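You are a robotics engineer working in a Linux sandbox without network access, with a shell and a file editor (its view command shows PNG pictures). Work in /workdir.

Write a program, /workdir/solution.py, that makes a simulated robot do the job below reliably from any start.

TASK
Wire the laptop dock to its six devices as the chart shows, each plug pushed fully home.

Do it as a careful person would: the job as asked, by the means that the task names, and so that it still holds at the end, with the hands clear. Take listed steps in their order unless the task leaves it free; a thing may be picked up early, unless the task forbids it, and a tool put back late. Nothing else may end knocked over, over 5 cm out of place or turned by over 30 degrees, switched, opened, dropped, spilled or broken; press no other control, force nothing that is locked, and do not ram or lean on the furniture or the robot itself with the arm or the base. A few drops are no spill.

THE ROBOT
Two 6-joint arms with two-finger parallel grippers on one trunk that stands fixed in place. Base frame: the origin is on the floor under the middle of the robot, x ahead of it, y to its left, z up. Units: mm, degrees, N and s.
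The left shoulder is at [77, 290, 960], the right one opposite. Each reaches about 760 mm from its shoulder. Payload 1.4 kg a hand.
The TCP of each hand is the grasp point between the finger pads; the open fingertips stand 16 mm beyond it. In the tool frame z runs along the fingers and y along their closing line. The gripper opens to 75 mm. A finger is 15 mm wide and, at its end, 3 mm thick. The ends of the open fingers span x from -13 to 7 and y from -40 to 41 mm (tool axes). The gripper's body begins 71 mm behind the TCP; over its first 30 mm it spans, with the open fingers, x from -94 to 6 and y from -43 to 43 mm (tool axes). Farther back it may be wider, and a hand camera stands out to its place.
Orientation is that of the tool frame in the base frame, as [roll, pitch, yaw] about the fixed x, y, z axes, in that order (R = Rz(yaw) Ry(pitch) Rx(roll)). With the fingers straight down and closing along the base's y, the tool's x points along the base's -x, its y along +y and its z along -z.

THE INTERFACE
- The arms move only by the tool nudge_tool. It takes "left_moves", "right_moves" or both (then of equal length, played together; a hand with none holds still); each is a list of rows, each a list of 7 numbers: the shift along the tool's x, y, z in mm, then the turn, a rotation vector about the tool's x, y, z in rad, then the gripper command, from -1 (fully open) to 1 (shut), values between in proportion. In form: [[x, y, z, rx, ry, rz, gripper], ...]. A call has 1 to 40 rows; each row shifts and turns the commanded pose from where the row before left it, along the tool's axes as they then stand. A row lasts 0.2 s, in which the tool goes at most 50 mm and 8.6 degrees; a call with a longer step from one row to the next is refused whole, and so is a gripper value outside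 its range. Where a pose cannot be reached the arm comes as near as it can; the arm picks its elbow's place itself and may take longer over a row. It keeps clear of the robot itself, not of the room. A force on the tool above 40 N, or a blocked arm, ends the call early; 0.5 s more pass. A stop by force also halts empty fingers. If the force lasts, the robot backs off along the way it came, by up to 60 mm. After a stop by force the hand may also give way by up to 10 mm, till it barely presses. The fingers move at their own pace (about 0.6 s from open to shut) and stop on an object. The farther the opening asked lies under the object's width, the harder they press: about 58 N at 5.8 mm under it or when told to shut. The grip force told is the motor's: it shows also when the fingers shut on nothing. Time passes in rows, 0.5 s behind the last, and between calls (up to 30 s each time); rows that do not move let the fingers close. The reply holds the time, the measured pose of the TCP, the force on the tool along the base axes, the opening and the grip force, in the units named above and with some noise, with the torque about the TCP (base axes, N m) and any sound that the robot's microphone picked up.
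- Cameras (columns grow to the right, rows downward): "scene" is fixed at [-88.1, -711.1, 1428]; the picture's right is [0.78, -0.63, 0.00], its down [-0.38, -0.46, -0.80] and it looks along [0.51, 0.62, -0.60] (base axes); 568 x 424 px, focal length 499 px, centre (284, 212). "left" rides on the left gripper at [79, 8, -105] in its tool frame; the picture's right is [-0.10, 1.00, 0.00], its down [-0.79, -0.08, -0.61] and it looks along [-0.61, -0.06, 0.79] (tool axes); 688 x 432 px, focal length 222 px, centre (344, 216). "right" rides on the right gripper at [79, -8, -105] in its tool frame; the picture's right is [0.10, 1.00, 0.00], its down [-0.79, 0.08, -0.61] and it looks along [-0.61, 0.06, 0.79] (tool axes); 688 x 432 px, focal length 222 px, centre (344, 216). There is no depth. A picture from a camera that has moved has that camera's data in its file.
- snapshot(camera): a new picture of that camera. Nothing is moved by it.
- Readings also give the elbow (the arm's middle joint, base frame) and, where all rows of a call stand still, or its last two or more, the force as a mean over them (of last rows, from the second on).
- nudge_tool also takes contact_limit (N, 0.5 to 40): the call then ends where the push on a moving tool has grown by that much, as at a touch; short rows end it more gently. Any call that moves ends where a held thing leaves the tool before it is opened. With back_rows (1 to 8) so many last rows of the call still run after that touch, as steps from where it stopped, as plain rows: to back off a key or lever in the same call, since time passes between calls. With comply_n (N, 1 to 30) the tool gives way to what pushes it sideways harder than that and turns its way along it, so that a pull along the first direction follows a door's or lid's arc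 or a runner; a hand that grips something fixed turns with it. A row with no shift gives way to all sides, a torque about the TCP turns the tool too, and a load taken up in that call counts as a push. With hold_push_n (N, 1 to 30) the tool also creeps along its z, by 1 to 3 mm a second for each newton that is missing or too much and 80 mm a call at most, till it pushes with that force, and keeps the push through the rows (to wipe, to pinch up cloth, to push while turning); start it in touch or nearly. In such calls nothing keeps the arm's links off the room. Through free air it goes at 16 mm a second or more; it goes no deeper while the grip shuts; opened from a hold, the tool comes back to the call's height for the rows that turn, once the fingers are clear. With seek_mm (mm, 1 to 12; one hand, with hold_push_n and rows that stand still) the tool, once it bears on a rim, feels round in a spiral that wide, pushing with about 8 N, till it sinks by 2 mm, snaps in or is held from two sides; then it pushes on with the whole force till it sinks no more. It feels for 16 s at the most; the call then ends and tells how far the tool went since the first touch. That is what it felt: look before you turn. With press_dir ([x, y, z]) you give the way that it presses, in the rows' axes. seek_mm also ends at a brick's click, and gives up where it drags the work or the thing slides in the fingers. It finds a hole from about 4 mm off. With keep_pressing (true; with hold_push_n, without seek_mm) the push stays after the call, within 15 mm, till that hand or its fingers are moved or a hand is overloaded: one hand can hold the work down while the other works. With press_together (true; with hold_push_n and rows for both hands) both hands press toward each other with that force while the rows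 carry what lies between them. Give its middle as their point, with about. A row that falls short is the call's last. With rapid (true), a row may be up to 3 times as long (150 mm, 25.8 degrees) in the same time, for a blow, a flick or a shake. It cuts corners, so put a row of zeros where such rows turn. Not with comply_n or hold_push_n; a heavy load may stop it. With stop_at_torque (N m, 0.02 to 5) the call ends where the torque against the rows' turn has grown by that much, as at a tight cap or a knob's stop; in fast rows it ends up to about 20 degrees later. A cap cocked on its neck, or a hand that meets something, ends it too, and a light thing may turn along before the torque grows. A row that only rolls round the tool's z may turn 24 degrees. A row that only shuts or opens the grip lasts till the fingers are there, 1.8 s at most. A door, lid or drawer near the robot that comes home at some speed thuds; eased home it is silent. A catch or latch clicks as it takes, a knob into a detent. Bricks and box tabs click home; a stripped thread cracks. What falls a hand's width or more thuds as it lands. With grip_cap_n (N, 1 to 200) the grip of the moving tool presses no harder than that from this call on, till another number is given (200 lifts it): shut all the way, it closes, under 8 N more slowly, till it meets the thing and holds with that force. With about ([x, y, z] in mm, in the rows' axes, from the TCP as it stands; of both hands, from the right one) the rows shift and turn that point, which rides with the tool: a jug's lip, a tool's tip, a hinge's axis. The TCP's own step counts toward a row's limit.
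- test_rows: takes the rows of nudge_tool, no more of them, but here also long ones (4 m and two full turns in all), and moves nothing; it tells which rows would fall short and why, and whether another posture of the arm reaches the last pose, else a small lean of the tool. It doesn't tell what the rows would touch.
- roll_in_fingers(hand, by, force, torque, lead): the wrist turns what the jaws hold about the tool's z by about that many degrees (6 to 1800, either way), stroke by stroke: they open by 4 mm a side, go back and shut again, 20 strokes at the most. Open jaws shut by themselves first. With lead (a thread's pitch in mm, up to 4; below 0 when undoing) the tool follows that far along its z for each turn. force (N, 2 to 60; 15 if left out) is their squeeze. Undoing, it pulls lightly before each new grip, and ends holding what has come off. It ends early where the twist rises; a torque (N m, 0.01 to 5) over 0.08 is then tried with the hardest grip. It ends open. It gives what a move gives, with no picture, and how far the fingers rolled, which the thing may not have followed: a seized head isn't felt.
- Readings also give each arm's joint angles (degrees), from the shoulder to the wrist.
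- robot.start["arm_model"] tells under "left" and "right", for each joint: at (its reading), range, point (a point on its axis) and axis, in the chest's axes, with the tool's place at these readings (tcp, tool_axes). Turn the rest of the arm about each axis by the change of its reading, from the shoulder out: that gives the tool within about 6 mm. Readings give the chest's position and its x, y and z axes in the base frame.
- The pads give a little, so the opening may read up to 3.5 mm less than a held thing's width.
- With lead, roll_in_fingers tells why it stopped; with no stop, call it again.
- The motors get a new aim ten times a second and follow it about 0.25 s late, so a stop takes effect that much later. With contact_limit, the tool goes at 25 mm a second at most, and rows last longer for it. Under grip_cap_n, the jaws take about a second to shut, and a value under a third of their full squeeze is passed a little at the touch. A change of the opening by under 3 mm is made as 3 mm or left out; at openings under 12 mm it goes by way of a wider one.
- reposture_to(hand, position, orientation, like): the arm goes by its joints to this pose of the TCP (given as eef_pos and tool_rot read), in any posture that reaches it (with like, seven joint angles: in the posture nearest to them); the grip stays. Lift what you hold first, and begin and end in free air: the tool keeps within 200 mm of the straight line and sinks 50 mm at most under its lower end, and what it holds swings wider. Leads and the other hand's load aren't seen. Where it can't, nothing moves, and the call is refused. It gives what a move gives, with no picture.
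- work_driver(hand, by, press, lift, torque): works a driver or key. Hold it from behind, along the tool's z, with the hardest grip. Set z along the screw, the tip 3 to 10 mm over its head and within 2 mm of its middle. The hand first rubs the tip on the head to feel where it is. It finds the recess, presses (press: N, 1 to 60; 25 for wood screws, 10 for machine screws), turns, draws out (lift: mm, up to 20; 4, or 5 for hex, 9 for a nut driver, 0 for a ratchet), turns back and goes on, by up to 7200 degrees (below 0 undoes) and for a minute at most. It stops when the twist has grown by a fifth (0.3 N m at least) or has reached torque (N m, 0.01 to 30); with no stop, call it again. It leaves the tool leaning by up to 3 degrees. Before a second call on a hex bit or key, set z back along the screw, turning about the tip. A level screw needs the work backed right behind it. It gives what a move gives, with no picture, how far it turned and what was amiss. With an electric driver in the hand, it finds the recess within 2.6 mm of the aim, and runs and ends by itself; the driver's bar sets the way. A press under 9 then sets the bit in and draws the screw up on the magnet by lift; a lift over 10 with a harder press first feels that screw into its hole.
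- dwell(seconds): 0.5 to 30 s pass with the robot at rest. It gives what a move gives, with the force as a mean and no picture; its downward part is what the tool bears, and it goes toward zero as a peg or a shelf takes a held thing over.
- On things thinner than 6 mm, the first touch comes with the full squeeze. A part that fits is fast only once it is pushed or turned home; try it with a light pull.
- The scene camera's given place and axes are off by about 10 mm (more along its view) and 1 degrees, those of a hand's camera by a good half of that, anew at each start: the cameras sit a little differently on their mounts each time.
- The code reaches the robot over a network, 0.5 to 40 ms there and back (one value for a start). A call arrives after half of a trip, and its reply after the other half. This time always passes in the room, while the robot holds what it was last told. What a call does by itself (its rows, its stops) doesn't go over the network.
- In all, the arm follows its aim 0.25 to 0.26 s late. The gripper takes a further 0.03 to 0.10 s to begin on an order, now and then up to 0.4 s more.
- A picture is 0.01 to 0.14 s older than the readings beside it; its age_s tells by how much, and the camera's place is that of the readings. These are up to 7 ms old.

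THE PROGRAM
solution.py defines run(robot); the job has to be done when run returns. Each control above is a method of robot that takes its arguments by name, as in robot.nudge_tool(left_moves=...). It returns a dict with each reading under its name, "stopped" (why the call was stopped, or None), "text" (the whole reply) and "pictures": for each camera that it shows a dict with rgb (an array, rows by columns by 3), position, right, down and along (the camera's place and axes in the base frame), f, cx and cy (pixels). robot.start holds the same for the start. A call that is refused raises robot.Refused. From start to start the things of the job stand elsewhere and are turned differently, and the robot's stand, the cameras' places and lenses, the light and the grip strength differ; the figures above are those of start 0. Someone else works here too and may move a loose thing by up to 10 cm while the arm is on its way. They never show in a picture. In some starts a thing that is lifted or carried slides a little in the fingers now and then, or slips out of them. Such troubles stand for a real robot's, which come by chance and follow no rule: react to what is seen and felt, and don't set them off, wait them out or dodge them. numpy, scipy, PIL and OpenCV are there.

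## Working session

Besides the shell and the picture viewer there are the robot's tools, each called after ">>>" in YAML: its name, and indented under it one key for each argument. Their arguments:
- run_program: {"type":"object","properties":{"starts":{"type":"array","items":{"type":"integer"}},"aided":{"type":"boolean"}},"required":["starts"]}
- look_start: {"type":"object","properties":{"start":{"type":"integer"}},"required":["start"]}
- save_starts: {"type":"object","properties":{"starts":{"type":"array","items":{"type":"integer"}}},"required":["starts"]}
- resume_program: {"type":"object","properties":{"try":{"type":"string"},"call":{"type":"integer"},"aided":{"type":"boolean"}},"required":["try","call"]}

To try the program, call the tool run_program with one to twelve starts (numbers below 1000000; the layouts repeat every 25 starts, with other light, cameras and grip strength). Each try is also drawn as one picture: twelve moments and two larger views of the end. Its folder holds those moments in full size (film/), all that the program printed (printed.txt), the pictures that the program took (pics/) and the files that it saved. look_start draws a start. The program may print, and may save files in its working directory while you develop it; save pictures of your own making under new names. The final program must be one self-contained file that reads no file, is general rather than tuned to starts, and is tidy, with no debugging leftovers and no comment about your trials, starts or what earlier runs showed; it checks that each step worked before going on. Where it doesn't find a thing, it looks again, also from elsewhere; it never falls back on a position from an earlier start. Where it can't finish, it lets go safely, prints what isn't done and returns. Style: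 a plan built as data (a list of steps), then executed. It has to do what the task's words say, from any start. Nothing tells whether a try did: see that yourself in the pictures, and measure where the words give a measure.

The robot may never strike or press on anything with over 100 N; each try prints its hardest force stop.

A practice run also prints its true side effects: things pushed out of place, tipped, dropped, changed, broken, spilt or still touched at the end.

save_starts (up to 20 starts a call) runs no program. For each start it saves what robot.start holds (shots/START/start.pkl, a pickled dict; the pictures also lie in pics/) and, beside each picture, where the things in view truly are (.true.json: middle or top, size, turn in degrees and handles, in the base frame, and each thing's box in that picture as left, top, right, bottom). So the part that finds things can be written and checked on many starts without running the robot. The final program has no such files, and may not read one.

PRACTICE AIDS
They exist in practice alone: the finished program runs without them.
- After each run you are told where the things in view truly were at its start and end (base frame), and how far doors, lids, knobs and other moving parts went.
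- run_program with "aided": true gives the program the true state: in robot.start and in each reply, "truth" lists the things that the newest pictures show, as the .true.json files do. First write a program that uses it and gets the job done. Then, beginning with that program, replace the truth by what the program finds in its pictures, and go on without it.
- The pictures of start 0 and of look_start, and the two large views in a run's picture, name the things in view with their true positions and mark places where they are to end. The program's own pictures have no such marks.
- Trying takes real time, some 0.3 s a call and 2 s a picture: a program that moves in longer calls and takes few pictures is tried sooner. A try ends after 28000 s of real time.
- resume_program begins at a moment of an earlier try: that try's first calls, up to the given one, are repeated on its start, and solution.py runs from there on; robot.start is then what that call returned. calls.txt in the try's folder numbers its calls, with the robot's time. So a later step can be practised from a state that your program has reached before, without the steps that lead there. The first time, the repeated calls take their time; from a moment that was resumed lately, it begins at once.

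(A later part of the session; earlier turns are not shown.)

```bash
cd /workdir && cat src/d_job.py
```

```text
# ---------------------------------------------------------------------------------------------- the job

MOST_TRIES = 12  # at one step, counting the moves that only free or turn its plug
SURVEYS = (((-120, 130), (-120, 390)), ((-60, 40), (-120, 230), (-60, 330), (-120, 470)))  # to each side
CLEAR = 0.65  # the score of a plug that is clearly seen
PUSH, PUSHES = np.array([1, 0, -0.05]), (22, 29, 33, 36, 36)  # the way of a push, and its forces in N
SPOTS = grid(np.arange(-4, 4.1, 0.25), np.arange(-5, 5.1, 0.25))  # where a hole may be, from where it seems to be


class Way(namedtuple("Way", "arm grip")):
    """A way to hold a plug: the arm, and its tool in the plug's frame."""

    def serves(self, plugs, elbow=38):
        """Whether the arm can take each of these plugs so, and lift it."""
        return np.all([self.arm.reaches(shifted(plugs @ self.grip, (0, 0, up)), elbow) for up in (0, 55)], axis=0)


def ends_of(colour):
    """A lead's two sockets, the left one first."""
    return sorted(("dock", LEADS[colour].device), key=lambda end: -socket_y(colour, end))


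def middle_of(plug, colour):
    return carry(plug, (-LEADS[colour].body[0] / 2, 0, 0))


def flat(plug, colour):
    return placed((*plug[:2, 3], LEADS[colour].body[2] / 2), heading_of(plug))


def log(*a):
    pass


class Job:
    def __init__(self, robot):
        self.robot, self.arms = robot, [Arm(robot, side) for side in ("left", "right")]
        self.home, self.ajar, self.snagged = set(), set(), set()
        self.table, self.wires, self.loose, self.load, self.roll = None, {}, {}, None, 55
        self.tries, self.troubles, self.missed_spots = Counter(), {}, []

    # -- getting to know the scene

    def get_bearings(self, arm):
        start = View(self.robot.start["pictures"][arm.side], arm.mount, arm.opening)
        arm.take_stock()
        if not arm.calibrate(start):
            arm.move(shifted(arm.tool, (0, 40 * arm.sign, 0)) @ placed((0, 0, 0), pitch=-20))
            if not arm.calibrate(arm.snapshot()):
                raise Stuck("the %s camera doesn't show the fingers" % arm.side)
        arm.set_opening(7)
        for x, y, z, tilt in ((380, 140, 890, 30), (390, 200, 920, 20), (360, 140, 950, 25), (400, 260, 880, 35)):
            arm.move(arm.to_board @ hand((x, y * arm.sign, z), 0, tilt), speed=42)
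            if arm.find_board(arm.snapshot()):
                break
        else:
            raise Stuck("the board with the dock wasn't found")
        y = np.clip(carry(arm.to_board, (400, 260 * arm.sign, 0))[1], -280, 280)
        for heading in (45 * arm.sign, -45 * arm.sign):
            arm.move(hand((-100, y, 85), heading, 25), speed=42)
            arm.look()
        self.park(arm)

    def park(self, arm):
        x, y, _ = carry(arm.to_board, (290, 400 * arm.sign, 0))
        goal = hand((x, min(y, 480), 220), 0, 20)
        if norm(arm.tool[:3, 3] - goal[:3, 3]) > 30:
            arm.travel(goal)

    def take_turn(self, arm):
        for other in self.arms:
            if other is not arm:
                self.park(other)

    def look(self, arm, *wanted):
        """A picture in which the plugs in the sockets don't count, but for those of the wanted steps."""
        view = arm.snapshot()
        for colour, end in (self.home | self.ajar).difference(wanted):
            length, width, height = LEADS[colour].body
            view.hide(inv(view.camera) @ socket_pose(colour, end), prism(-length - 12, 0, section(width + 3, height + 3)))
        arm.locate(view)
        return view

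    def look_down(self, arm, x, y):
        """A list with a picture of the table about here, or empty if the arm doesn't get there."""
        poses = (hand((np.clip(x - back, -150, -70), y + more * arm.sign, z), 0, tilt)
                 for more in (0, 50, -50, 100, -100)
                 for back, tilt, z in ((30, 5, 130), (65, 5, 130), (65, 15, 145), (100, 25, 170)))
        goal = next((T for T in poses if arm.reaches(T)), None)
        if goal is None:
            return []
        self.take_turn(arm)
        arm.travel(goal, opening=7)
        return [self.look(arm)]

    def survey(self, places):
        """Pictures of the table from over these places on each side."""
        arms = sorted(self.arms, key=lambda arm: arm.tool[2, 3])
        return [view for arm in arms for x, y in places for view in self.look_down(arm, x, y * arm.sign)]

    def map_leads(self, views):
        """Finds how the leads lie, and pairs each loose plug with a socket: left with left."""
        seated = self.home | self.ajar
        self.table, self.loose = TableMap(views, seated), {}
        for colour in LEADS:
            ends = sorted(ends_of(colour), key=lambda end: (colour, end) not in seated)
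            tied = tuple((colour, end) in seated for end in ends)
            course, plugs = self.table.find_lead(colour, ends[:sum(tied)])
            if plugs[1][0] == np.inf > plugs[0][0] or not any(tied) and course[0].imag < course[-1].imag:
                course, plugs = course[::-1], plugs[::-1]
            self.wires[colour] = Wire(colour, tuple(ends), tied, course, self.table.covered(colour, course), False)
            self.loose.update({Step(colour, end): plug for end, plug in zip(ends, plugs) if (colour, end) not in seated})

    def clearance(self, way, plug, opening):
        return way.arm.clearance(plug @ way.grip, opening, self.home | self.ajar)

    def others(self, colour):
        return [wire for wire in self.wires.values() if wire.colour != colour]

    def arms_for(self, y):
        return sorted(self.arms, key=lambda arm: -arm.sign * carry(inv(arm.to_board), (0, y, 0))[1])

    # -- choosing a hold

    def can_take(self, way, plug, colour):
        return way.serves(plug) and self.clearance(way, plug, LEADS[colour].body[1] + 8) > 2.5

    def ways_in(self, colour, end):
        """The holds in which an arm can push the plug home, the best first."""
        length, _, height = LEADS[colour].body
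        socket, ways = socket_pose(colour, end), []
        for askew in (0, 6, -6, 12, -12):
            for tilt, back in ((30, -2), (21, 2)):
                grip = hand((-length - back, 0, -height / 2), 0, tilt)
                turned = placed((4 - length, 0, 0), askew) @ pose(at=(length - 4, 0, 0)) @ grip
                ways += [Way(arm, turned) for arm in self.arms_for(socket[1, 3]) if arm.reaches(socket @ grip, elbow=40)]
        return ways

    def resting_place(self, way, plug, colour, end):
        """The best free place to lay a plug in this hold and take it to its socket from, and its cost."""
        length, _, height = LEADS[colour].body
        trials = grid(np.arange(-190, -55, 10), plug[1, 3] + np.arange(-240, 241, 12), np.arange(-120, 121, 15))
        places = np.array([placed((x, y, height / 2), heading) for x, y, heading in trials])
        fronts, aheads = trials[:, :2] @ (1, 1j), turn(trials[:, 2])
        tails, tail = fronts - (length + 40) * aheads, carry(plug, (-length - 40, 0, 0))[:2] @ (1, 1j)
        costs = (400 * sum(other.crowds(colour, fronts, aheads, 14) for other in self.others(colour))
                 + abs(wrap(trials[:, 2] - heading_of(plug))) + 0.5 * abs(tails - tail)
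                 + 20 * np.maximum(0, abs(tails.real + 122) - 72))
        for other in ends_of(colour):
            if (colour, other) in self.home:
                costs += 20 * np.maximum(0, abs(tails + 60 - 1j * socket_y(colour, other)) - 220)
        good = np.any([np.all([onward.serves(places @ placed((0, 0, 0), more), elbow=48) for more in (-20, 20)], 0)
                       for onward in self.ways_in(colour, end)[:2]], 0)
        costs += np.where(good, 0, 1000 + 5 * abs(trials[:, 2]) + 2 * abs(trials[:, 1] - socket_y(colour, end)))
        costs[~way.serves(places, elbow=42)] = np.inf
        return places[costs.argmin()], costs.min()

    def detour(self, plug, colour, end):
        """A hold on the plug and a place to lay it, from where it is better taken to its socket; or None."""
        length, _, height = LEADS[colour].body
        grips = [hand((-length / 2 - 6.5 * np.cos(np.radians(h)), 0, -height / 2), h, 5) for h in (0, 180)]
        grips.append(hand((2 - length, 0, -height / 2), 0, 30))
        ways = [Way(arm, grip) for grip in grips for arm in self.arms]
        options = [(way, *self.resting_place(way, plug, colour, end)) for way in ways if self.can_take(way, plug, colour)]
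        way, place, cost = min(options, key=lambda option: option[2], default=(None, None, np.inf))
        return (way, place) if cost < np.inf else None

    # -- handling a plug

    def sight(self, arm, plug, colour, leeway):
        """The plug's pose after a close look, and whether it was seen; it is expected within the leeway."""
        view = self.look(arm)
        fit = view.fit_plug(inv(view.camera) @ plug, colour, spread(leeway, leeway, 1, 1, 2, 1.3 * leeway))
        log("sight", arm, view, colour, plug @ twist(fit.twist), fit)
        return (plug @ twist(fit.twist), True) if fit.share > 0.35 else (plug, False)

    def take(self, way, plug, colour):
        """Grips the plug and returns its pose in the tool's frame."""
        arm, (_, width, height) = way.arm, LEADS[colour].body
        askew = abs(np.sin(np.radians(heading_of(way.grip @ hand((0, 0, 0))))))
        self.take_turn(arm)
        arm.travel(shifted(plug @ way.grip, (0, 0, 50)), opening=width + 20)
        plug, seen = self.sight(arm, plug, colour, 5)
        if not seen:
            raise Stuck("the %s plug doesn't lie as it seemed to" % colour)
        for room in (13, 7, 5.5):
            opening = width + room + 14 * askew
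            while opening > width + room and self.clearance(way, flat(plug, colour), opening) < 2.5:
                opening -= 1
            arm.set_opening(opening)
            arm.hover(shifted(flat(plug, colour) @ way.grip, (0, 0, height + 7)), within=room / 4)
            plug, _ = self.sight(arm, plug, colour, 2)
            tool = flat(plug, colour) @ way.grip
            arm.move(shifted(tool, (0, 0, height + 3)), shifted(tool, (0, 0, -6)), speed=4, shake=True)
            miss = (inv(flat(plug, colour)) @ arm.tool)[:3, 3] - way.grip[:3, 3]
            log("down", miss, arm.force)
            if miss[2] < 3.3:
                plug, _ = self.sight(arm, plug, colour, 1.5)
                arm.open_to(0)
                log("shut", arm.opening - width)
                if not LEADS[colour].round and height - 2.5 < arm.opening < width - 1.6:
                    self.tip_over(way, flat(plug, colour), colour)
                    raise Stuck("the %s plug lay on its side" % colour)
                if -3 < arm.opening - width < 0.8:
                    held = self.squared(inv(arm.tool) @ flat(plug, colour), colour)
                    self.load = arm, held
                    return held
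            if miss[2] < 6.5:
                arm.open_to(width + 26)
            arm.move(shifted(arm.tool, (0, 0, 22)), speed=8)
        raise Stuck("the fingers didn't close on the %s plug alone" % colour)

    def tip_over(self, way, plug, colour):
        """Rolls a gripped plug over and lets it go, each time the other way round if there is room."""
        arm, self.roll = way.arm, -self.roll
        for rolled in (shifted(plug, (0, 0, 7)) @ placed((0, 0, 0), roll=roll) for roll in (self.roll, -self.roll)):
            if way.serves(rolled) and self.clearance(way, rolled, 25) > 10:
                arm.move(shifted(arm.tool, (0, 0, 12)), rolled @ way.grip, speed=8)
                break
        arm.open_to(arm.opening + 8)
        arm.move(arm.tool @ pose(at=(0, 0, -35)), shifted(plug @ way.grip, (0, 0, 70)), speed=12)

    @staticmethod
    def squared(held, colour):
        """The pose that the flat pads give a plug as they close."""
        side = np.array([0, np.sign(held[1, 1]), 0])
        nose = held[:3, 0] * (1, 0, 1) / norm(held[::2, 0])
        turn = np.c_[nose, side, np.cross(nose, side)]
        return pose(turn, middle_of(held, colour) * (1, 0, 1) + nose * LEADS[colour].body[0] / 2)

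    def check_hold(self, arm, colour):
        if arm.opening < LEADS[colour].body[1] - 3.5:
            raise Stuck("the %s plug slipped out of the fingers" % colour)

    def let_go(self, arm, colour):
        self.load, arm.bias = None, np.zeros(6)
        arm.open_to(LEADS[colour].body[1] + 8)
        arm.move(shifted(arm.tool, (0, 0, 45)) @ pose(at=(0, 0, -10)), speed=15)

    def lift(self, arm, held, colour, height):
        """The tool's way up with a plug; first it draws the nose from under whatever may lie on it."""
        plug = arm.tool @ held
        back = -plug[:3, 0] * (1, 1, 0) * LEADS[colour].nose
        back[0] = np.clip(back[0], min(0, -180 - plug[0, 3]), max(0, -60 - plug[0, 3]))
        return [shifted(arm.tool, back + (0, 0, up)) for up in (3, height)]

    def lay_down(self, arm, held, colour, place):
        tool = place @ inv(held)
        arm.move(shifted(tool, (0, 0, 24)), speed=15)
        arm.move(shifted(tool, (0, 0, -1)), speed=6)
        self.let_go(arm, colour)

    def turn_aside(self, plug, colour, end):
        """Lays the plug where it is better taken from. Like the next two, it returns whether it found a way to."""
        detour = self.detour(plug, colour, end)
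        if detour is None:
            return False
        way, place = detour
        log("aside", way, place)
        held = self.take(way, plug, colour)
        way.arm.move(*self.lift(way.arm, held, colour, 26), speed=8)
        self.lay_down(way.arm, held, colour, place)
        return True

    def rake_out(self, plug, colour):
        """Draws a plug away from the board by the cable behind it."""
        if middle_of(plug, colour)[0] < -70:
            return False
        x, y, _ = carry(plug, (-LEADS[colour].body[0] - 28, 0, 0))
        for arm in sorted(self.arms, key=lambda arm: -arm.sign * y):
            for heading in (90, -90, 80, -80):
                start = hand((min(-4, x + 35), y - 6 * np.sign(heading), 0), heading, 0, -18 * np.sign(heading))
                if (all(arm.reaches(shifted(start, by)) for by in ((0, 0, 0), (0, 0, 60), (-80, 0, 0)))
                        and arm.clearance(shifted(start, (-12, 0, 0)), 0, self.home | self.ajar) > 4):
                    self.take_turn(arm)
                    arm.travel(shifted(start, (-25, 0, 55)), opening=0)
                    self.look(arm)
                    arm.hover(shifted(start, (-4, 0, 14)))
                    self.look(arm)
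                    arm.move(shifted(start, (2, 0, 10)), shifted(start, (2, 0, -4)), speed=3, shake=True)
                    log("rake", arm.tool[:3, 3] - start[:3, 3], arm.force)
                    arm.move(shifted(start, (-70, 0, -3)), speed=6)
                    arm.move(shifted(start, (-62, 0, 45)), speed=15)
                    return True
        return False

    def drags(self, wire):
        """The ways to draw a plug along by its cable, each as its cost, the joint to be gripped and the pull."""
< truncated lines 289-298 >
...ax(1) + np.maximum(-222 - after.course.real, 0).max(1)
            taut = abs(course[joint] + pulls - course[-4]) - LINK * (LINKS - joint - 9) if wire.tied[1] else 0
            costs = (sum(after.hindered_by(other) for other in others) + 0.3 * after.hinders(others) + stray / 25
                     + np.clip((12 - room) / 6, 0, 3) + 3 * (shows < 0.5) + 0.3 * np.clip(1 - ploughed / 10, 0, 1)
                     + 0.5 * sum(abs(course[joint] - spot) < 25 for spot in self.missed_spots)
                     + np.maximum(taut, 0) / 5 + 0.012 * joint + 0.001 * abs(pulls))
            options += zip(costs, [joint] * len(costs), pulls)
        return sorted(options, key=lambda option: option[0])

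    def drag_out(self, wire, dearest):
        """Grips the cable where it lies free and draws the plug to a free place, if that can be done at this cost."""
        for cost, joint, pull in takewhile(lambda option: option[0] < dearest, self.drags(wire)):
            at, along = wire.course[joint], wire.course[joint - 1] - wire.course[joint + 1]
            spot, pull = placed((at.real, at.imag, 0), np.angle(along, deg=True)), np.array([pull.real, pull.imag, 0])
            for way in (Way(arm, hand((-6.5 * np.cos(np.radians(h)), 0, 0), h)) for h in (0, 180) for arm in self.arms):
                stops = [shifted(spot, part * pull) for part in (0, 0.5, 1)]
                if all(way.serves(stop) and self.clearance(way, stop, 17) > 8 for stop in stops):
                    log("drag", spot, pull, cost)
                    tool = self.take_cable(way, spot, wire.colour)
                    way.arm.move(shifted(tool, (0, 0, 5)), shifted(tool, 1.05 * pull + (0, 0, 5)), speed=6)
                    self.let_go(way.arm, wire.colour)
                    return True
        return False

    def take_cable(self, way, spot, colour):
        """Grips a cable at about this spot and returns the tool's pose."""
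        arm, sides, (at, along) = way.arm, np.arange(-12, 13), flat_place(spot)
        self.missed_spots.append(at)
        self.take_turn(arm)
        arm.travel(shifted(spot @ way.grip, (0, 0, 60)), opening=17)
        table = TableMap([self.look(arm)], self.home)
        shows = table.at(table.leads[colour], at + along * (1j * sides[:, None] + mesh(np.arange(-9, 10, 3), (-1, 1))))
        side = sides[np.argmax(shows.mean(1) - 0.02 * abs(sides))]
        tool = spot @ pose(at=(0, side, 0)) @ way.grip
        arm.hover(shifted(tool, (0, 0, 18)))
        arm.move(shifted(tool, (0, 0, -6)), speed=4, shake=True)
        arm.open_to(0)
        log("cable", float(side), arm.tool[:3, 3] - tool[:3, 3], arm.opening)
        if not 0.8 < arm.opening < 4.5:
            self.let_go(arm, colour)
            raise Stuck("the fingers didn't close on the %s cable alone" % colour)
        self.missed_spots.pop()
        return tool

    # -- plugging in

    def seen_in_hand(self, arm, held, colour):
        """The plug's pose in the fingers, corrected by its outline in a new picture."""
        self.check_hold(arm, colour)
        view, seen = self.look(arm), inv(arm.mount) @ held
        for cov in (spread(1.5, 0.8, 2.5, 1, 2, 1), spread(3, 1.5, 5, 1, 6, 1)):
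            fit = view.fit_plug(seen, colour, cov, rear=colour == "black")
            log("hand", arm, view, colour, arm.tool @ held @ twist(fit.twist), fit)
            if fit.share > 0.4:
                return held @ twist(fit.twist)
        return held

    @staticmethod
    def lean(arm, held, at, forces, shake=False):
        """Pushes the plug straight on at this place with these forces, one a row. Returns where it then is."""
        q = arm.solve(pose(at=at) @ inv(held), arm.q)
        bend = arm.bend(q, PUSH, at)
        aims = [q + arm.bias + force * bend + shake * (-1) ** i * SHAKE for i, force in enumerate(forces)]
        arm.play(aims, rapid=max(forces) > 15)
        log("lean", max(forces), untwist(arm.tool @ held), arm.force)
        return (arm.tool @ held)[:3, 3]

    def offer(self, arm, held, colour, socket, spot, steer):
        """Sets the nose lightly against the socket and steers it to a spot there. Returns where its tip then is."""
        nose, shallowest = LEADS[colour].nose, np.inf
        for _ in range(6):
            arm.move(shifted(socket, steer + (-nose, *spot)) @ inv(held), speed=1.5, shake=True)
            tip = carry(arm.tool @ held, (nose, 0, 0)) - socket[:3, 3]
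            log("offer", spot, tip, steer)
            if tip[0] < -5:
                steer[0] = min(steer[0] + 4, 14)
                continue
            if norm((tip[1:] - spot) / (0.7, 0.9)) < 1 or tip[0] > shallowest + 1.5:
                break
            shallowest = min(shallowest, tip[0])
            steer[:] = tip[0] + 4, *(steer[1:] - np.clip(tip[1:] - spot, -2.5, 2.5))
        if (abs(tip) > (8, 6, 7)).any():
            raise Stuck("something keeps the %s plug off its socket" % colour)
        return tip

    def enter(self, arm, held, colour, socket):
        """Tries the likeliest spots till the nose sticks in the hole. Returns the plug's pose in the fingers."""
        chances, steer = np.exp(-norm(SPOTS / (1.0, 1.5), axis=1) ** 2 / 2), np.array([6.0, 0, 0])
        for count in range(8):
            tip = self.offer(arm, held, colour, socket, SPOTS[chances.argmax()], steer)
            self.check_hold(arm, colour)
            touch = (arm.tool @ held)[:3, 3]
            pushed = self.lean(arm, held, touch + (3, 0, 0), (4, 8, 11, 13, 13, 13, 9, 5, 2))
            if "snap" in " ".join(arm.sounds) or pushed[0] > touch[0] + 4 and norm(pushed[1:] - touch[1:]) < 3:
                return held
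            if self.lean(arm, held, pushed, (0, -1, -1.3, -1.3, -1.3, -1.3), shake=True)[0] > pushed[0] - 2:
                return held
            if count == 0:
                ray = held[:3, 3] - arm.mount[:3, 3]
                held, steer[0] = shifted(held, -tip[0] * ray / (ray @ held[:3, 0])), 4
            before, held = held, self.seen_in_hand(arm, held, colour)
            log("missed", tip, (inv(before) @ held)[:3, 3])
            chances *= 1 - (0.85 if count else 0.4) * np.exp(-norm(SPOTS - tip[1:], axis=1) ** 2 / 1.5)
        raise Stuck("the %s plug doesn't find its hole" % colour)

    def push_home(self, arm, held, colour, end, forces):
        """Pushes a little harder each time till the plug snaps home, lets go and looks."""
        entry = at = (arm.tool @ held)[:3, 3]
        snapped = arm.heard("snap")
        for force in forces:
            if snapped:
                break
            if norm(at[1:] - entry[1:]) > 3.2 or abs(at[2] - SOCKET_Z) > 5:
                raise Stuck("the %s plug slides off the %s's socket" % (colour, end))
            at = self.lean(arm, held, np.r_[at[0] + 2, entry[1:]], (5, 10, 14, force, force, 14, 9, 4, 1))
            snapped = arm.heard("snap")
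        self.lean(arm, held, at, (0.5,))
        self.let_go(arm, colour)
        gap = self.gap(arm, colour, end)
        if gap < (3 if snapped else 1.5 if forces == PUSHES else 0.5):
            return self.home.add(Step(colour, end))
        if gap < np.inf:
            self.ajar.add(Step(colour, end))
        raise Stuck("the %s plug didn't snap into the %s" % (colour, end))

    def gap(self, arm, colour, end):
        """How far a plug stands out of its socket; infinite if none is seen in it. Unless it is plainly home, the hand
        looks from two more places."""
        socket, tool, gaps = socket_pose(colour, end), arm.tool, []
        for aside in (0, 14, -14):
            if aside:
                arm.move(shifted(tool, (-8, aside, 5)))
            view = self.look(arm, (colour, end))
            fit = view.fit_plug(inv(view.camera) @ socket, colour, spread(4, 0.5, 0.4, 1, 1, 1))
            log("gap", arm, view, colour, socket @ twist(fit.twist), fit)
            gaps.append(-fit.twist[0] if fit.share > 0.42 and -fit.twist[0] < LEADS[colour].nose else np.inf)
            if view.located and gaps[0] < 0.8:
                break
        return np.median(gaps)

    def plug_in(self, way, plug, wire):
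        arm, colour, end = way.arm, wire.colour, wire.ends[0]
        socket = socket_pose(colour, end)
        _, (x, y, heading) = wire.plugged(self.others(colour), lambda stop: way.serves(placed((*stop[:2], 20), stop[2])))
        held = self.take(way, plug, colour)
        drawn, raised = self.lift(arm, held, colour, 50)
        log("via", np.array([x, y, heading]))
        arm.move(drawn, speed=8)
        arm.move(raised, shifted(raised, (min(0, -60 - (raised @ held)[0, 3]), 0, 0)),
                 placed((min(x, -60), y, 54), heading) @ inv(held), shifted(socket, (-65, 0, 25)) @ inv(held), speed=22)
        self.check_hold(arm, colour)
        arm.hover(shifted(socket, (-LEADS[colour].nose - 7, 0, 0)) @ inv(held), speed=12, within=3.5)
        arm.heard("snap")
        self.push_home(arm, self.enter(arm, self.seen_in_hand(arm, held, colour), colour, socket), colour, end, PUSHES[:2])

    def over_socket(self, colour, end):
        """Brings the open hand over a socket and returns the hold for its plug."""
        way = self.ways_in(colour, end)[0]
        self.take_turn(way.arm)
        way.arm.travel(shifted(socket_pose(colour, end) @ way.grip, (-5, 0, 45)), opening=LEADS[colour].body[1] + 10)
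        return way

    def push_again(self, colour, end):
        """Takes a plug that sits part way in its socket and pushes it home."""
        self.ajar.discard((colour, end))
        arm, grip = self.over_socket(colour, end)
        gap = self.gap(arm, colour, end)
        if gap == np.inf:
            raise Stuck("the %s plug has left the %s" % (colour, end))
        plug = shifted(socket_pose(colour, end), (-gap, 0, 0))
        arm.hover(shifted(plug @ grip, (0, 0, 16)))
        self.look(arm)
        arm.move(plug @ grip, speed=4, shake=True)
        arm.open_to(0)
        self.check_hold(arm, colour)
        self.load = arm, inv(arm.tool) @ plug
        self.push_home(*self.load, colour, end, PUSHES)

    def inspect(self):
        """Looks at every plug that counts as home."""
        for colour, end in sorted(self.home, key=lambda step: socket_y(*step)):
            gap = self.gap(self.over_socket(colour, end).arm, colour, end)
            if gap > 1.5:
                self.home.remove((colour, end))
            if 1.5 < gap < np.inf:
                self.ajar.add(Step(colour, end))

    def do(self, step):
        """Takes a plug home, or else a part of the way: it frees it, or lays it where it is better taken from."""
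        if step in self.ajar:
            return self.push_again(*step)
        (score, plug), wire = self.loose[step], self.wires[step.colour].starting_at(step.end)
        if abs(wire.course[0] - wire.socket) < 35 and abs(heading_of(plug)) < 35:
            if self.gap(self.over_socket(*step).arm, *step) < np.inf:
                return self.push_again(*step)
        way = next((way for way in self.ways_in(*step) if self.can_take(way, plug, step.colour)), None)
        hindrance = max(wire.hindered_by(other) for other in self.others(step.colour))
        log("connect", *step, plug, way, score, float(hindrance))
        if step in self.snagged or (hindrance > 0.5 or score < CLEAR) and self.tries[step] % 3:
            if self.drag_out(wire, 2.0):
                return self.snagged.discard(step)
        if way:
            return self.plug_in(way, plug, wire)
        if not (self.turn_aside(plug, *step) or self.drag_out(wire, 1.2) or self.rake_out(plug, step.colour)
                or self.drag_out(wire, 6.0)):
            raise Stuck("no good hold on the %s plug was found" % step.colour)
        return None

    def recover(self, colour, end):
        """Lays down what a hand still holds, lifts the hands off the table and lets any cable drop from them."""
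        if self.load:
            arm, held = self.load
            with suppress(Stuck):
                self.check_hold(arm, colour)
                x, _, z = (arm.tool @ held)[:3, 3]
                arm.move(shifted(arm.tool, (min(0, -30 - x), 0, 0)), shifted(arm.tool, (min(0, -70 - x), 0, 45 - z)), speed=10)
                self.lay_down(arm, held, colour, self.resting_place(Way(arm, inv(held)), arm.tool @ held, colour, end)[0])
            if self.load:
                with suppress(Stuck):
                    self.let_go(arm, colour)
        for arm in self.arms:
            arm.rise()
            if 60 < arm.tool[2, 3] < 150:
                arm.open_to(60)

    # -- the plan

    def missing(self):
        """The steps that aren't done, the dock's from the outside in and then the devices' from the inside out."""
        steps = [Step(colour, end) for colour in LEADS for end in ends_of(colour) if (colour, end) not in self.home]
        return sorted(steps, key=lambda step: abs(socket_y(*step)) * (-1 if step.end == "dock" else 1))

    def plan(self):
        """The steps that are still to be tried, in the best order for the leads as they lie now. Where the first one's
        plug isn't clear to see, it looks from more places."""
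        steps = [step for step in self.missing() if self.tries[step] < MOST_TRIES]
        if not steps or self.ajar.intersection(steps):
            return sorted(steps, key=lambda step: step not in self.ajar)
        views = []
        for places in SURVEYS:
            views += self.survey(places)
            self.map_leads(views)
            steps = best_order(steps, self.wires, {step: 0.1 * (self.tries[step] // 5) for step in steps})
            if self.loose[steps[0]][0] > CLEAR:
                break
        log("plan", steps)
        return steps

    def execute(self, plan):
        """Works through the plan. As each move shifts other leads, too, the rest of it is put in order anew after each."""
        while plan:
            step = plan[0]
            self.tries[step] += 1
            try:
                self.do(step)
            except Stuck as trouble:
                log("stuck", trouble)
                self.troubles[step] = trouble
                if not self.load and step not in self.ajar:
                    self.snagged ^= {step}  # where the plug wasn't got, try its cable, and the other way round
                self.recover(*step)
            if any([arm.heard("pop") for arm in self.arms]) or len(plan) == 1 and step in self.home:
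                self.inspect()
            plan = self.plan()


def run(robot):
    job = Job(robot)
    try:
        for arm in job.arms:
            job.get_bearings(arm)
    except Stuck as trouble:
        print("Nothing is done: %s." % trouble)
        return
    for _ in range(4):
        with suppress(Stuck):
            job.execute(job.plan())
    for arm in job.arms:
        with suppress(Stuck):
            job.park(arm)
    for step in job.missing():
        print("Not done: the %s lead isn't home in the %s (%s)." % (*step, job.troubles.get(step, "its plug wasn't reached")))
```

```bash
cd /workdir && sed -n 280,300p src/d_job.py; cat src/c_arm.py
```

```text
                    arm.move(shifted(start, (2, 0, 10)), shifted(start, (2, 0, -4)), speed=3, shake=True)
                    log("rake", arm.tool[:3, 3] - start[:3, 3], arm.force)
                    arm.move(shifted(start, (-70, 0, -3)), speed=6)
                    arm.move(shifted(start, (-62, 0, 45)), speed=15)
                    return True
        return False

    def drags(self, wire):
        """The ways to draw a plug along by its cable, each as its cost, the joint to be gripped and the pull."""
        others, course, options = self.others(wire.colour), wire.course, []
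        for joint in range(7, 28, 2):
            along = np.exp(1j * np.angle(course[joint + 1] - course[joint - 1]))
            pulls = along * np.outer(turn(np.arange(-100, 101, 25)), (40, 75, 115)).ravel()
            sweeps = np.linspace(0, pulls, 9, axis=1)[:, 1:]
            after = wire.led([joint - 1, joint + 1], sweeps[..., None] + course[[joint - 1, joint + 1]])
            room = min(other.gaps(course[joint - 2:joint + 3]).min() for other in others)
            shows = self.table.at(self.table.leads[wire.colour], course[joint - 1:joint + 2]).mean()
            ploughed = np.min([other.gaps(course[joint] + sweeps).min(1) for other in others], axis=0)
            stray = np.maximum(abs(after.course[:, :8].real + 120) - 78, 0).max(1) + np.maximum(-222 - after.course.real, 0).max(1)
            taut = abs(course[joint] + pulls - course[-4]) - LINK * (LINKS - joint - 9) if wire.tied[1] else 0
            costs = (sum(after.hindered_by(other) for other in others) + 0.3 * after.hinders(others) + stray / 25
# ---------------------------------------------------------------------------------------------- the arms

JOINTS = [0, 1, 3, 4, 5, 6]
FRICTION = np.array([0.25, 0.8, 0.6, 0.4, 0.45, 0.3])  # how far each joint trails its aim
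SHAKE = FRICTION * (1, 1, -1, 1, 1, 1)
STIFFNESS = np.array([80, 80, 80, 10, 10, 10.0])  # N m a radian
MOST_BIAS = np.array([0.8, 0.8, 0.8, 2.5, 2.5, 2.5])  # how far a cable's pull may bend each joint
FULL_OPENING, SAFE_HEIGHT = 75.0, 110.0
TRUNK = (885, 910), (165, 110)  # heights in the base frame, and how far ahead the hand has to keep there
HAND_CORNERS = hand_points(0)[ConvexHull(hand_points(0)).vertices]
SHOULDER, UPPER_ARM, FOREARM, ELBOW_KINK, WRIST_LINK = (20.0, 40.9), 264.0, 252.2, 13.8, 73.9
WRIST = np.array([-44.0, 0, -166.4, 1])  # in the tool's frame
# The spread of an arm's errors: joint zeros, place of the base, seat of the camera, sag of three joints.
ERROR_SPREAD = spread(1, 1, 1.5, 3.5, 2.5, 2.5, 15, 15, 15, 1, 1, 1, 0.4, 0.4, 0.4, 0.6, 0.4, 0.4)
BOARD_GUESS, BOARD_SPREAD = (540, -40, 740), (60, 80, 5)  # x, y and heading of a board within the arms' reach


class Stuck(Exception):
    """A step didn't work."""


class Arm:
    """An arm and its camera. It learns how far it lies off its readings from each picture that shows the board."""

    def __init__(self, robot, side):
        self.robot, self.side, self.sign = robot, side, 1 if side == "left" else -1
        model = robot.start["arm_model"][side]
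        chest = pose(np.array(robot.start["chest axes"]).T, robot.start["chest position"])
        self.rest, self.limits = np.array(model["at"])[JOINTS], np.array(model["range"])[JOINTS]
        self.limits = self.limits + (3.0, -3.0)
        self.limits[2, 0] = ELBOW_KINK + 3
        self.pivots = carry(chest, model["point"])[JOINTS]
        self.axes = np.array(model["axis"])[JOINTS] @ chest[:3, :3].T
        self.axes /= norm(self.axes, axis=1)[:, None]
        self.rest_tool = chest @ pose(Rotation.from_matrix(np.array(model["tool_axes"]).T).as_matrix(), model["tcp"])
        self.to_board, self.errors, self.doubt = inv(pose(at=BOARD_GUESS)), np.zeros(18), ERROR_SPREAD.copy()
        self.local, self.local_q = np.zeros(6), self.rest
        self.sounds = []
        self.read(robot.start)
        self.aim, self.grip, self.bias = self.q.copy(), -1.0, np.zeros(6)
        picture = robot.start["pictures"][side]
        axes = Rotation.from_matrix(np.array([picture[k] for k in ("right", "down", "along")]).T).as_matrix()
        self.mount = inv(self.forward(self.q)[0]) @ pose(axes, picture["position"])

    # -- kinematics

    def forward(self, q):
        """The tool in the robot's base frame and its Jacobian, per degree."""
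        T, pivots, axes = pose(), np.empty((6, 3)), np.empty((6, 3))
        for i, angle in enumerate(np.radians(q - self.rest)):
            pivots[i], axes[i] = carry(T, self.pivots[i]), T[:3, :3] @ self.axes[i]
            turn = cv2.Rodrigues(self.axes[i] * angle)[0]
            T = T @ pose(turn, self.pivots[i] - turn @ self.pivots[i])
        T = T @ self.rest_tool
        return T, np.vstack([np.radians(np.cross(axes, T[:3, 3] - pivots).T), axes.T])

    def model(self, q, errors):
        """The tool in the board's frame for these readings, and its Jacobian in that frame."""
        T, J = self.forward(q)
        lever = (J[2] - np.radians(120) * np.cross(J[3:].T, T[:3, 2])[:, 2]) / np.radians(400)
        T, J = self.forward(q + errors[:6] + lever * np.r_[0, errors[15:], 0, 0])
        turn = self.to_board[:3, :3]
        return self.to_board @ shifted(T, errors[6:9]) @ twist(errors[9:15]), np.vstack([turn @ J[:3], turn @ J[3:]])

    def placing(self, q):
        """As the model, but near the posture of the last picture with what that picture showed besides."""
        T, J = self.model(q, self.errors)
        return T @ twist(self.local * np.clip(2 - abs(q - self.local_q).max() / 10, 0, 1)), J

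    def solve(self, goal, q):
        """The readings that bring the tool to the goal, or as near as the joints allow, its place before its turn."""
        weights = np.diag([3.0, 3, 3, 1, 1, 1])
        for _ in range(25):
            T, J = self.placing(q)
            miss = np.r_[goal[:3, 3] - T[:3, 3], untwist(goal @ inv(T))[3:]]
            step = lsq_linear(np.vstack([weights @ J, 0.05 * np.eye(6)]), np.r_[weights @ miss, np.zeros(6)],
                              self.limits.T - q, method="bvls").x
            q = q + step / max(1, abs(step).max() / 15)
            if abs(step).max() < 0.01:
                break
        return q

    def as_read(self, goals):
        """Roughly how the arm would read these poses of its tool."""
        from_shoulder = shifted(inv(self.to_board), -self.pivots[0] - self.errors[6:9])
        return placed(self.pivots[0], self.sign * self.errors[0]) @ from_shoulder @ goals

    def posture(self, goals):
        """The rough readings for one goal or many, with the elbow up; beyond its reach the arm is straight."""
        T = self.as_read(goals)
        wrist = (T @ WRIST)[..., :3] - self.pivots[0]
        bearing = np.arctan2(wrist[..., 1], wrist[..., 0])
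        cos, sin = np.cos(bearing)[..., None], np.sin(bearing)[..., None]
        outward, across = cos * T[..., 0, :3] + sin * T[..., 1, :3], cos * T[..., 1, :3] - sin * T[..., 0, :3]
        pitch = np.arctan2(outward[..., 2], T[..., 2, 2]) % (2 * np.pi)
        out = norm(wrist[..., :2], axis=-1) - SHOULDER[0] - WRIST_LINK * np.sin(pitch)
        up = wrist[..., 2] - SHOULDER[1] - WRIST_LINK * np.cos(pitch)
        elbow = np.arccos(np.clip((out ** 2 + up ** 2 - UPPER_ARM ** 2 - FOREARM ** 2) / (2 * UPPER_ARM * FOREARM), -1, 1))
        shoulder = np.arctan2(out, up) - np.arctan2(FOREARM * np.sin(elbow), UPPER_ARM + FOREARM * np.cos(elbow))
        angles = [-self.sign * bearing, shoulder, elbow, pitch - shoulder - elbow, self.sign * np.arcsin(across[..., 2]),
                  self.sign * np.arctan2(-across[..., 0], across[..., 1])]
        return np.degrees(np.stack(angles, -1)) + (0, 0, ELBOW_KINK, -ELBOW_KINK, 90, 0) - np.r_[0, self.errors[1:6]]

    def reaches(self, goals, elbow=38):
        """Whether the tool gets to each goal with the elbow bent this much, and clear of the trunk and the other arm."""
        q, T = self.posture(goals), self.as_read(goals)
        x, z = (T[..., axis, :3] @ HAND_CORNERS.T + T[..., axis, 3:] for axis in (0, 2))
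        return (((q > self.limits[:, 0] + 6) & (q < self.limits[:, 1] - 6)).all(-1) & (q[..., 2] > elbow)
                & (x > np.interp(z, *TRUNK)).all(-1) & (self.sign * (T @ WRIST)[..., 1] > -200))

    def clearance(self, tool, opening, seated):
        """The room round the hand and round the wrist's motor, which stands out ahead of the arm."""
        wrist = (tool @ WRIST)[:3]
        ahead = np.cross(tool[:3, 2], np.cross((0, 0, 1), wrist - carry(self.to_board, self.pivots[0])))
        motor = wrist + np.outer((0, 40, 75), ahead / norm(ahead))
        return min(room_round(carry(tool, hand_points(opening)), seated), room_round(motor, seated) - 44)

    @property
    def tool(self):
        return self.placing(self.q)[0]

    def read(self, reply):
        rough = np.array(reply[self.side + "_joint angles"])[JOINTS]
        turn = Rotation.from_euler("xyz", reply[self.side + "_tool_rot"], degrees=True).as_matrix()
        T, J = self.forward(rough)
        miss = np.r_[reply[self.side + "_eef_pos"] - T[:3, 3], untwist(pose(turn) @ inv(T))[3:]]
        weighted = J.T / np.array([0.1, 0.1, 0.1, 0.05, 0.05, 0.05]) ** 2
        self.q = rough + np.linalg.solve(weighted @ J + np.eye(6) / 0.06 ** 2, weighted @ miss)
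        self.opening = reply[self.side + "_gripper_width"]
        self.force = self.to_board[:3, :3] @ reply[self.side + "_ft_force"]
        self.reply = reply
        self.listen(reply)

    def listen(self, reply):
        self.sounds += [line for line in reply["text"].splitlines() if line.startswith("heard")]

    def heard(self, sound):
        """Whether this sound came since it was last asked for."""
        before, self.sounds = self.sounds, [line for line in self.sounds if sound not in line]
        return before != self.sounds

    # -- motion

    def set_opening(self, opening):
        self.grip = float(np.clip(1 - 2 * opening / FULL_OPENING, -1, 1))

    def take_stock(self):
        """Makes the pose that the arm has its aim. Rows only add to the aim, so it has to be known exactly."""
        read = {key: [float(v) for v in self.reply["%s_%s" % (self.side, key)]] for key in ("eef_pos", "tool_rot", "joint angles")}
        self.aim = self.q.copy()
        with suppress(self.robot.Refused):
            self.read(self.robot.reposture_to(hand=self.side, position=read["eef_pos"], orientation=read["tool_rot"],
                                              like=read["joint angles"]))

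    def rows(self, before, aim, rapid):
        """The rows from one joint aim to the next, each with the aim that it ends at."""
        step = untwist(inv(self.forward(before)[0]) @ self.forward(aim)[0])
        if max(norm(step[:3]) / 49, norm(step[3:]) / 8.4) < (3 if rapid else 1):
            return [([*map(float, step[:3]), *map(float, np.radians(step[3:])), self.grip], aim)]
        return self.rows(before, (before + aim) / 2, rapid) + self.rows((before + aim) / 2, aim, rapid)

    def play(self, aims, rapid=False):
        """Runs through joint aims, one a row. Returns why it stopped early, or None."""
        steps = [step for pair in zip([self.aim] + aims, aims) for step in self.rows(*pair, rapid)]
        for first in range(0, len(steps), 40):
            rows, aims = zip(*steps[first:first + 40])
            try:
                self.read(self.robot.nudge_tool(**{self.side + "_moves": list(rows)}, rapid=rapid))
            except self.robot.Refused as refusal:
                return str(refusal)
            short = "out of reach" in self.reply["text"] and "the %s arm doesn't get there" % self.side
            self.aim, stopped = aims[-1], self.reply["stopped"] or short
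            if stopped:
                self.read(self.robot.dwell(seconds=0.8))
                self.take_stock()
                return stopped
        return None

    def route(self, goals, speed):
        """Joint readings along straight lines through the goals."""
        route, here = [self.q], self.tool
        for goal in goals:
            headings = np.array([heading_of(T @ hand((0, 0, 0))) for T in (here, goal)])
            start, end = (placed((0, 0, 0), -h) @ pose(T[:3, :3]) for h, T in zip(headings, (here, goal)))
            shift, swing, nod = goal[:3, 3] - here[:3, 3], headings[1] - headings[0], untwist(inv(start) @ end)
            count = int(max(norm(shift) / speed, np.hypot(swing, norm(nod)) / 7)) + 1
            for part in np.arange(1, count + 1) / count:
                between = placed(here[:3, 3] + part * shift, headings[0] + part * swing) @ start @ twist(part * nod)
                route.append(self.solve(between, route[-1]))
            here = goal
        return route[1:]

    def move(self, *goals, speed=30, shake=False, settle=False):
        """Moves through the goals and returns how far each joint then trails. A slight shake, on the way or dying
        away at the end, frees the joints of friction."""
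        route = self.route(goals, speed)
        ahead = FRICTION * np.clip(np.diff([self.q] + route, axis=0) / 0.3, -1, 1)
        offsets = [0.3 * a + SHAKE * (-1) ** i for i, a in enumerate(ahead)] if shake else list(0.7 * ahead)
        if settle:
            offsets[-1:] = [SHAKE * size * (-1) ** i for i, size in enumerate(np.linspace(1.9, 0.7, 7))]
        if shake or settle:
            offsets.append(0)
        route += route[-1:] * (len(offsets) - len(route))
        stopped = self.play([q + self.bias + offset for q, offset in zip(route, offsets)])
        if stopped:
            raise Stuck(stopped)
        return route[-1] - self.q

    def hover(self, goal, speed=15, within=2.5):
        """Comes to rest this near the goal, in free air."""
        for _ in range(3):
            miss = self.move(goal, speed=speed, settle=True)
            self.bias = np.clip(self.bias + miss - 0.6 * np.clip(miss, -0.3, 0.3), -MOST_BIAS, MOST_BIAS)
            log("hover", self.tool[:3, 3] - goal[:3, 3], self.bias)
            if norm(self.tool[:3, 3] - goal[:3, 3]) < within:
                break

    def rise(self):
        """Lifts the hand off the table; where something is above it, it draws away from the board first."""
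        self.bias = np.zeros(6)
        for back in (0, 30, 60):
            if self.tool[2, 3] < 60:
                with suppress(Stuck):
                    self.move(*(shifted(self.tool, (-back, 0, up)) for up in (0, 75 - self.tool[2, 3])), speed=20)

    def travel(self, goal, opening=None):
        """Goes to the goal at a safe height."""
        self.rise()
        self.take_stock()
        if opening is not None:
            self.set_opening(opening)
        over = [shifted(T, (min(0, -90 - T[0, 3]) if T[2, 3] < 90 else 0, 0, max(0, SAFE_HEIGHT - T[2, 3])))
                for T in (self.tool, goal)]
        self.move(*over, goal, speed=42)

    def bend(self, q, force, at):
        """How far the aims must lie beyond these readings to exert a force at a point (both in the board's frame)."""
        T, J = self.placing(q)
        moment = np.cross(at - T[:3, 3], force)
        return np.degrees((np.degrees(J[:3]).T @ force + J[3:].T @ moment) / 1000 / STIFFNESS)

    def open_to(self, opening):
        self.set_opening(opening)
        self.play([self.aim])

    # -- sight

    def snapshot(self):
        reply = self.robot.snapshot(camera=self.side)
        self.listen(reply)
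        view = View(reply["pictures"][self.side], self.mount, self.opening)
        view.camera = self.tool @ self.mount
        return view

    def calibrate(self, view):
        """Finds how the camera sits on the hand from the outline of the open fingers."""
        to_camera, edges = inv(self.mount), finger_edges(view.opening)
        cov = spread(6, 4, 6, 0.4, 0.4, 0.4)
        start, _ = view.search_outline(to_camera, edges, cov, tries=600, rounds=12)
        fit = view.fit(to_camera, edges, cov, start, (4, 3, 2, 1.5))
        if fit.share < 0.6:
            return False
        self.mount = inv(to_camera @ twist(fit.twist))
        return True

    def locate(self, view, least=0.62):
        """Finds the camera's pose from the board in its picture, and learns the arm's errors from that."""
        camera = self.model(self.q, self.errors)[0] @ self.mount
        slopes = np.array([untwist(inv(self.model(self.q, self.errors + 0.01 * unit)[0] @ self.mount) @ camera)
                           for unit in np.eye(18)]).T / 0.01
        to_camera, start, best = inv(camera), untwist(inv(view.camera) @ camera), (-1,)
        lost = np.trace(slopes[:3] @ self.doubt @ slopes[:3].T) > 30 ** 2
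        for attempt, slack in enumerate([0] * 7 if lost else (0, 0, 0.1, 0.1)):  # what was learnt may be wrong
            doubt = self.doubt + slack * ERROR_SPREAD
            cov = slopes @ doubt @ slopes.T + spread(0.8, 0.8, 0.8, 0.25, 0.25, 0.25)
            if attempt:
                start, _ = view.search_board(to_camera, 2 * cov + spread(2, 2, 2, 0.6, 0.6, 0.6), 3 if lost else 1.5,
                                             tries=600 if lost else 200, rounds=22 if lost else 10, seed=attempt)
            fit = view.fit_board(to_camera, cov, start, (6, 4, 3, 2, 1.5)[attempt == 0:])
            merit = fit.count * fit.share * (1 - 1.5 * slack) - 0.5 * fit.twist @ inv(cov) @ fit.twist
            best = max(best, (max(merit, 0), fit, doubt, cov), key=lambda option: option[0])
            if fit.share > 0.8 or not (lost or fit.count):
                break
        merit, fit, doubt, cov = best
        view.fit_of_board = fit
        if fit.share < least or merit < 18:
            return False
        view.camera, view.located = camera @ inv(twist(fit.twist)), True
        gain = doubt @ slopes.T @ inv(cov)
        self.errors = self.errors + gain @ fit.twist
        self.doubt = doubt - gain @ (cov - fit.cov) @ gain.T + 2e-4 * ERROR_SPREAD
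        self.local = untwist(inv(self.model(self.q, self.errors)[0]) @ view.camera @ inv(self.mount))
        self.local_q = self.q
        return True

    def look(self):
        view = self.snapshot()
        self.locate(view)
        return view

    def forget(self):
        self.errors, self.doubt, self.local = np.zeros(18), ERROR_SPREAD.copy(), np.zeros(6)

    def find_board(self, view):
        """Finds the board anywhere before the robot and makes it the arm's frame."""
        self.forget()
        self.doubt[[6, 7, 0], [6, 7, 0]] += np.square(BOARD_SPREAD)
        if not self.locate(view, least=0.8):
            return False
        seen, read = view.camera @ inv(self.mount), self.forward(self.q)[0]
        self.to_board = placed((0, 0, -BOARD_GUESS[2]), wrap(heading_of(seen) - heading_of(read)))
        self.to_board[:2, 3] = (seen[:3, 3] - carry(self.to_board, read[:3, 3]))[:2]
        self.forget()
        self.doubt[[6, 7, 0], [6, 7, 0]] *= 3
        return self.locate(view, least=0.8)
```

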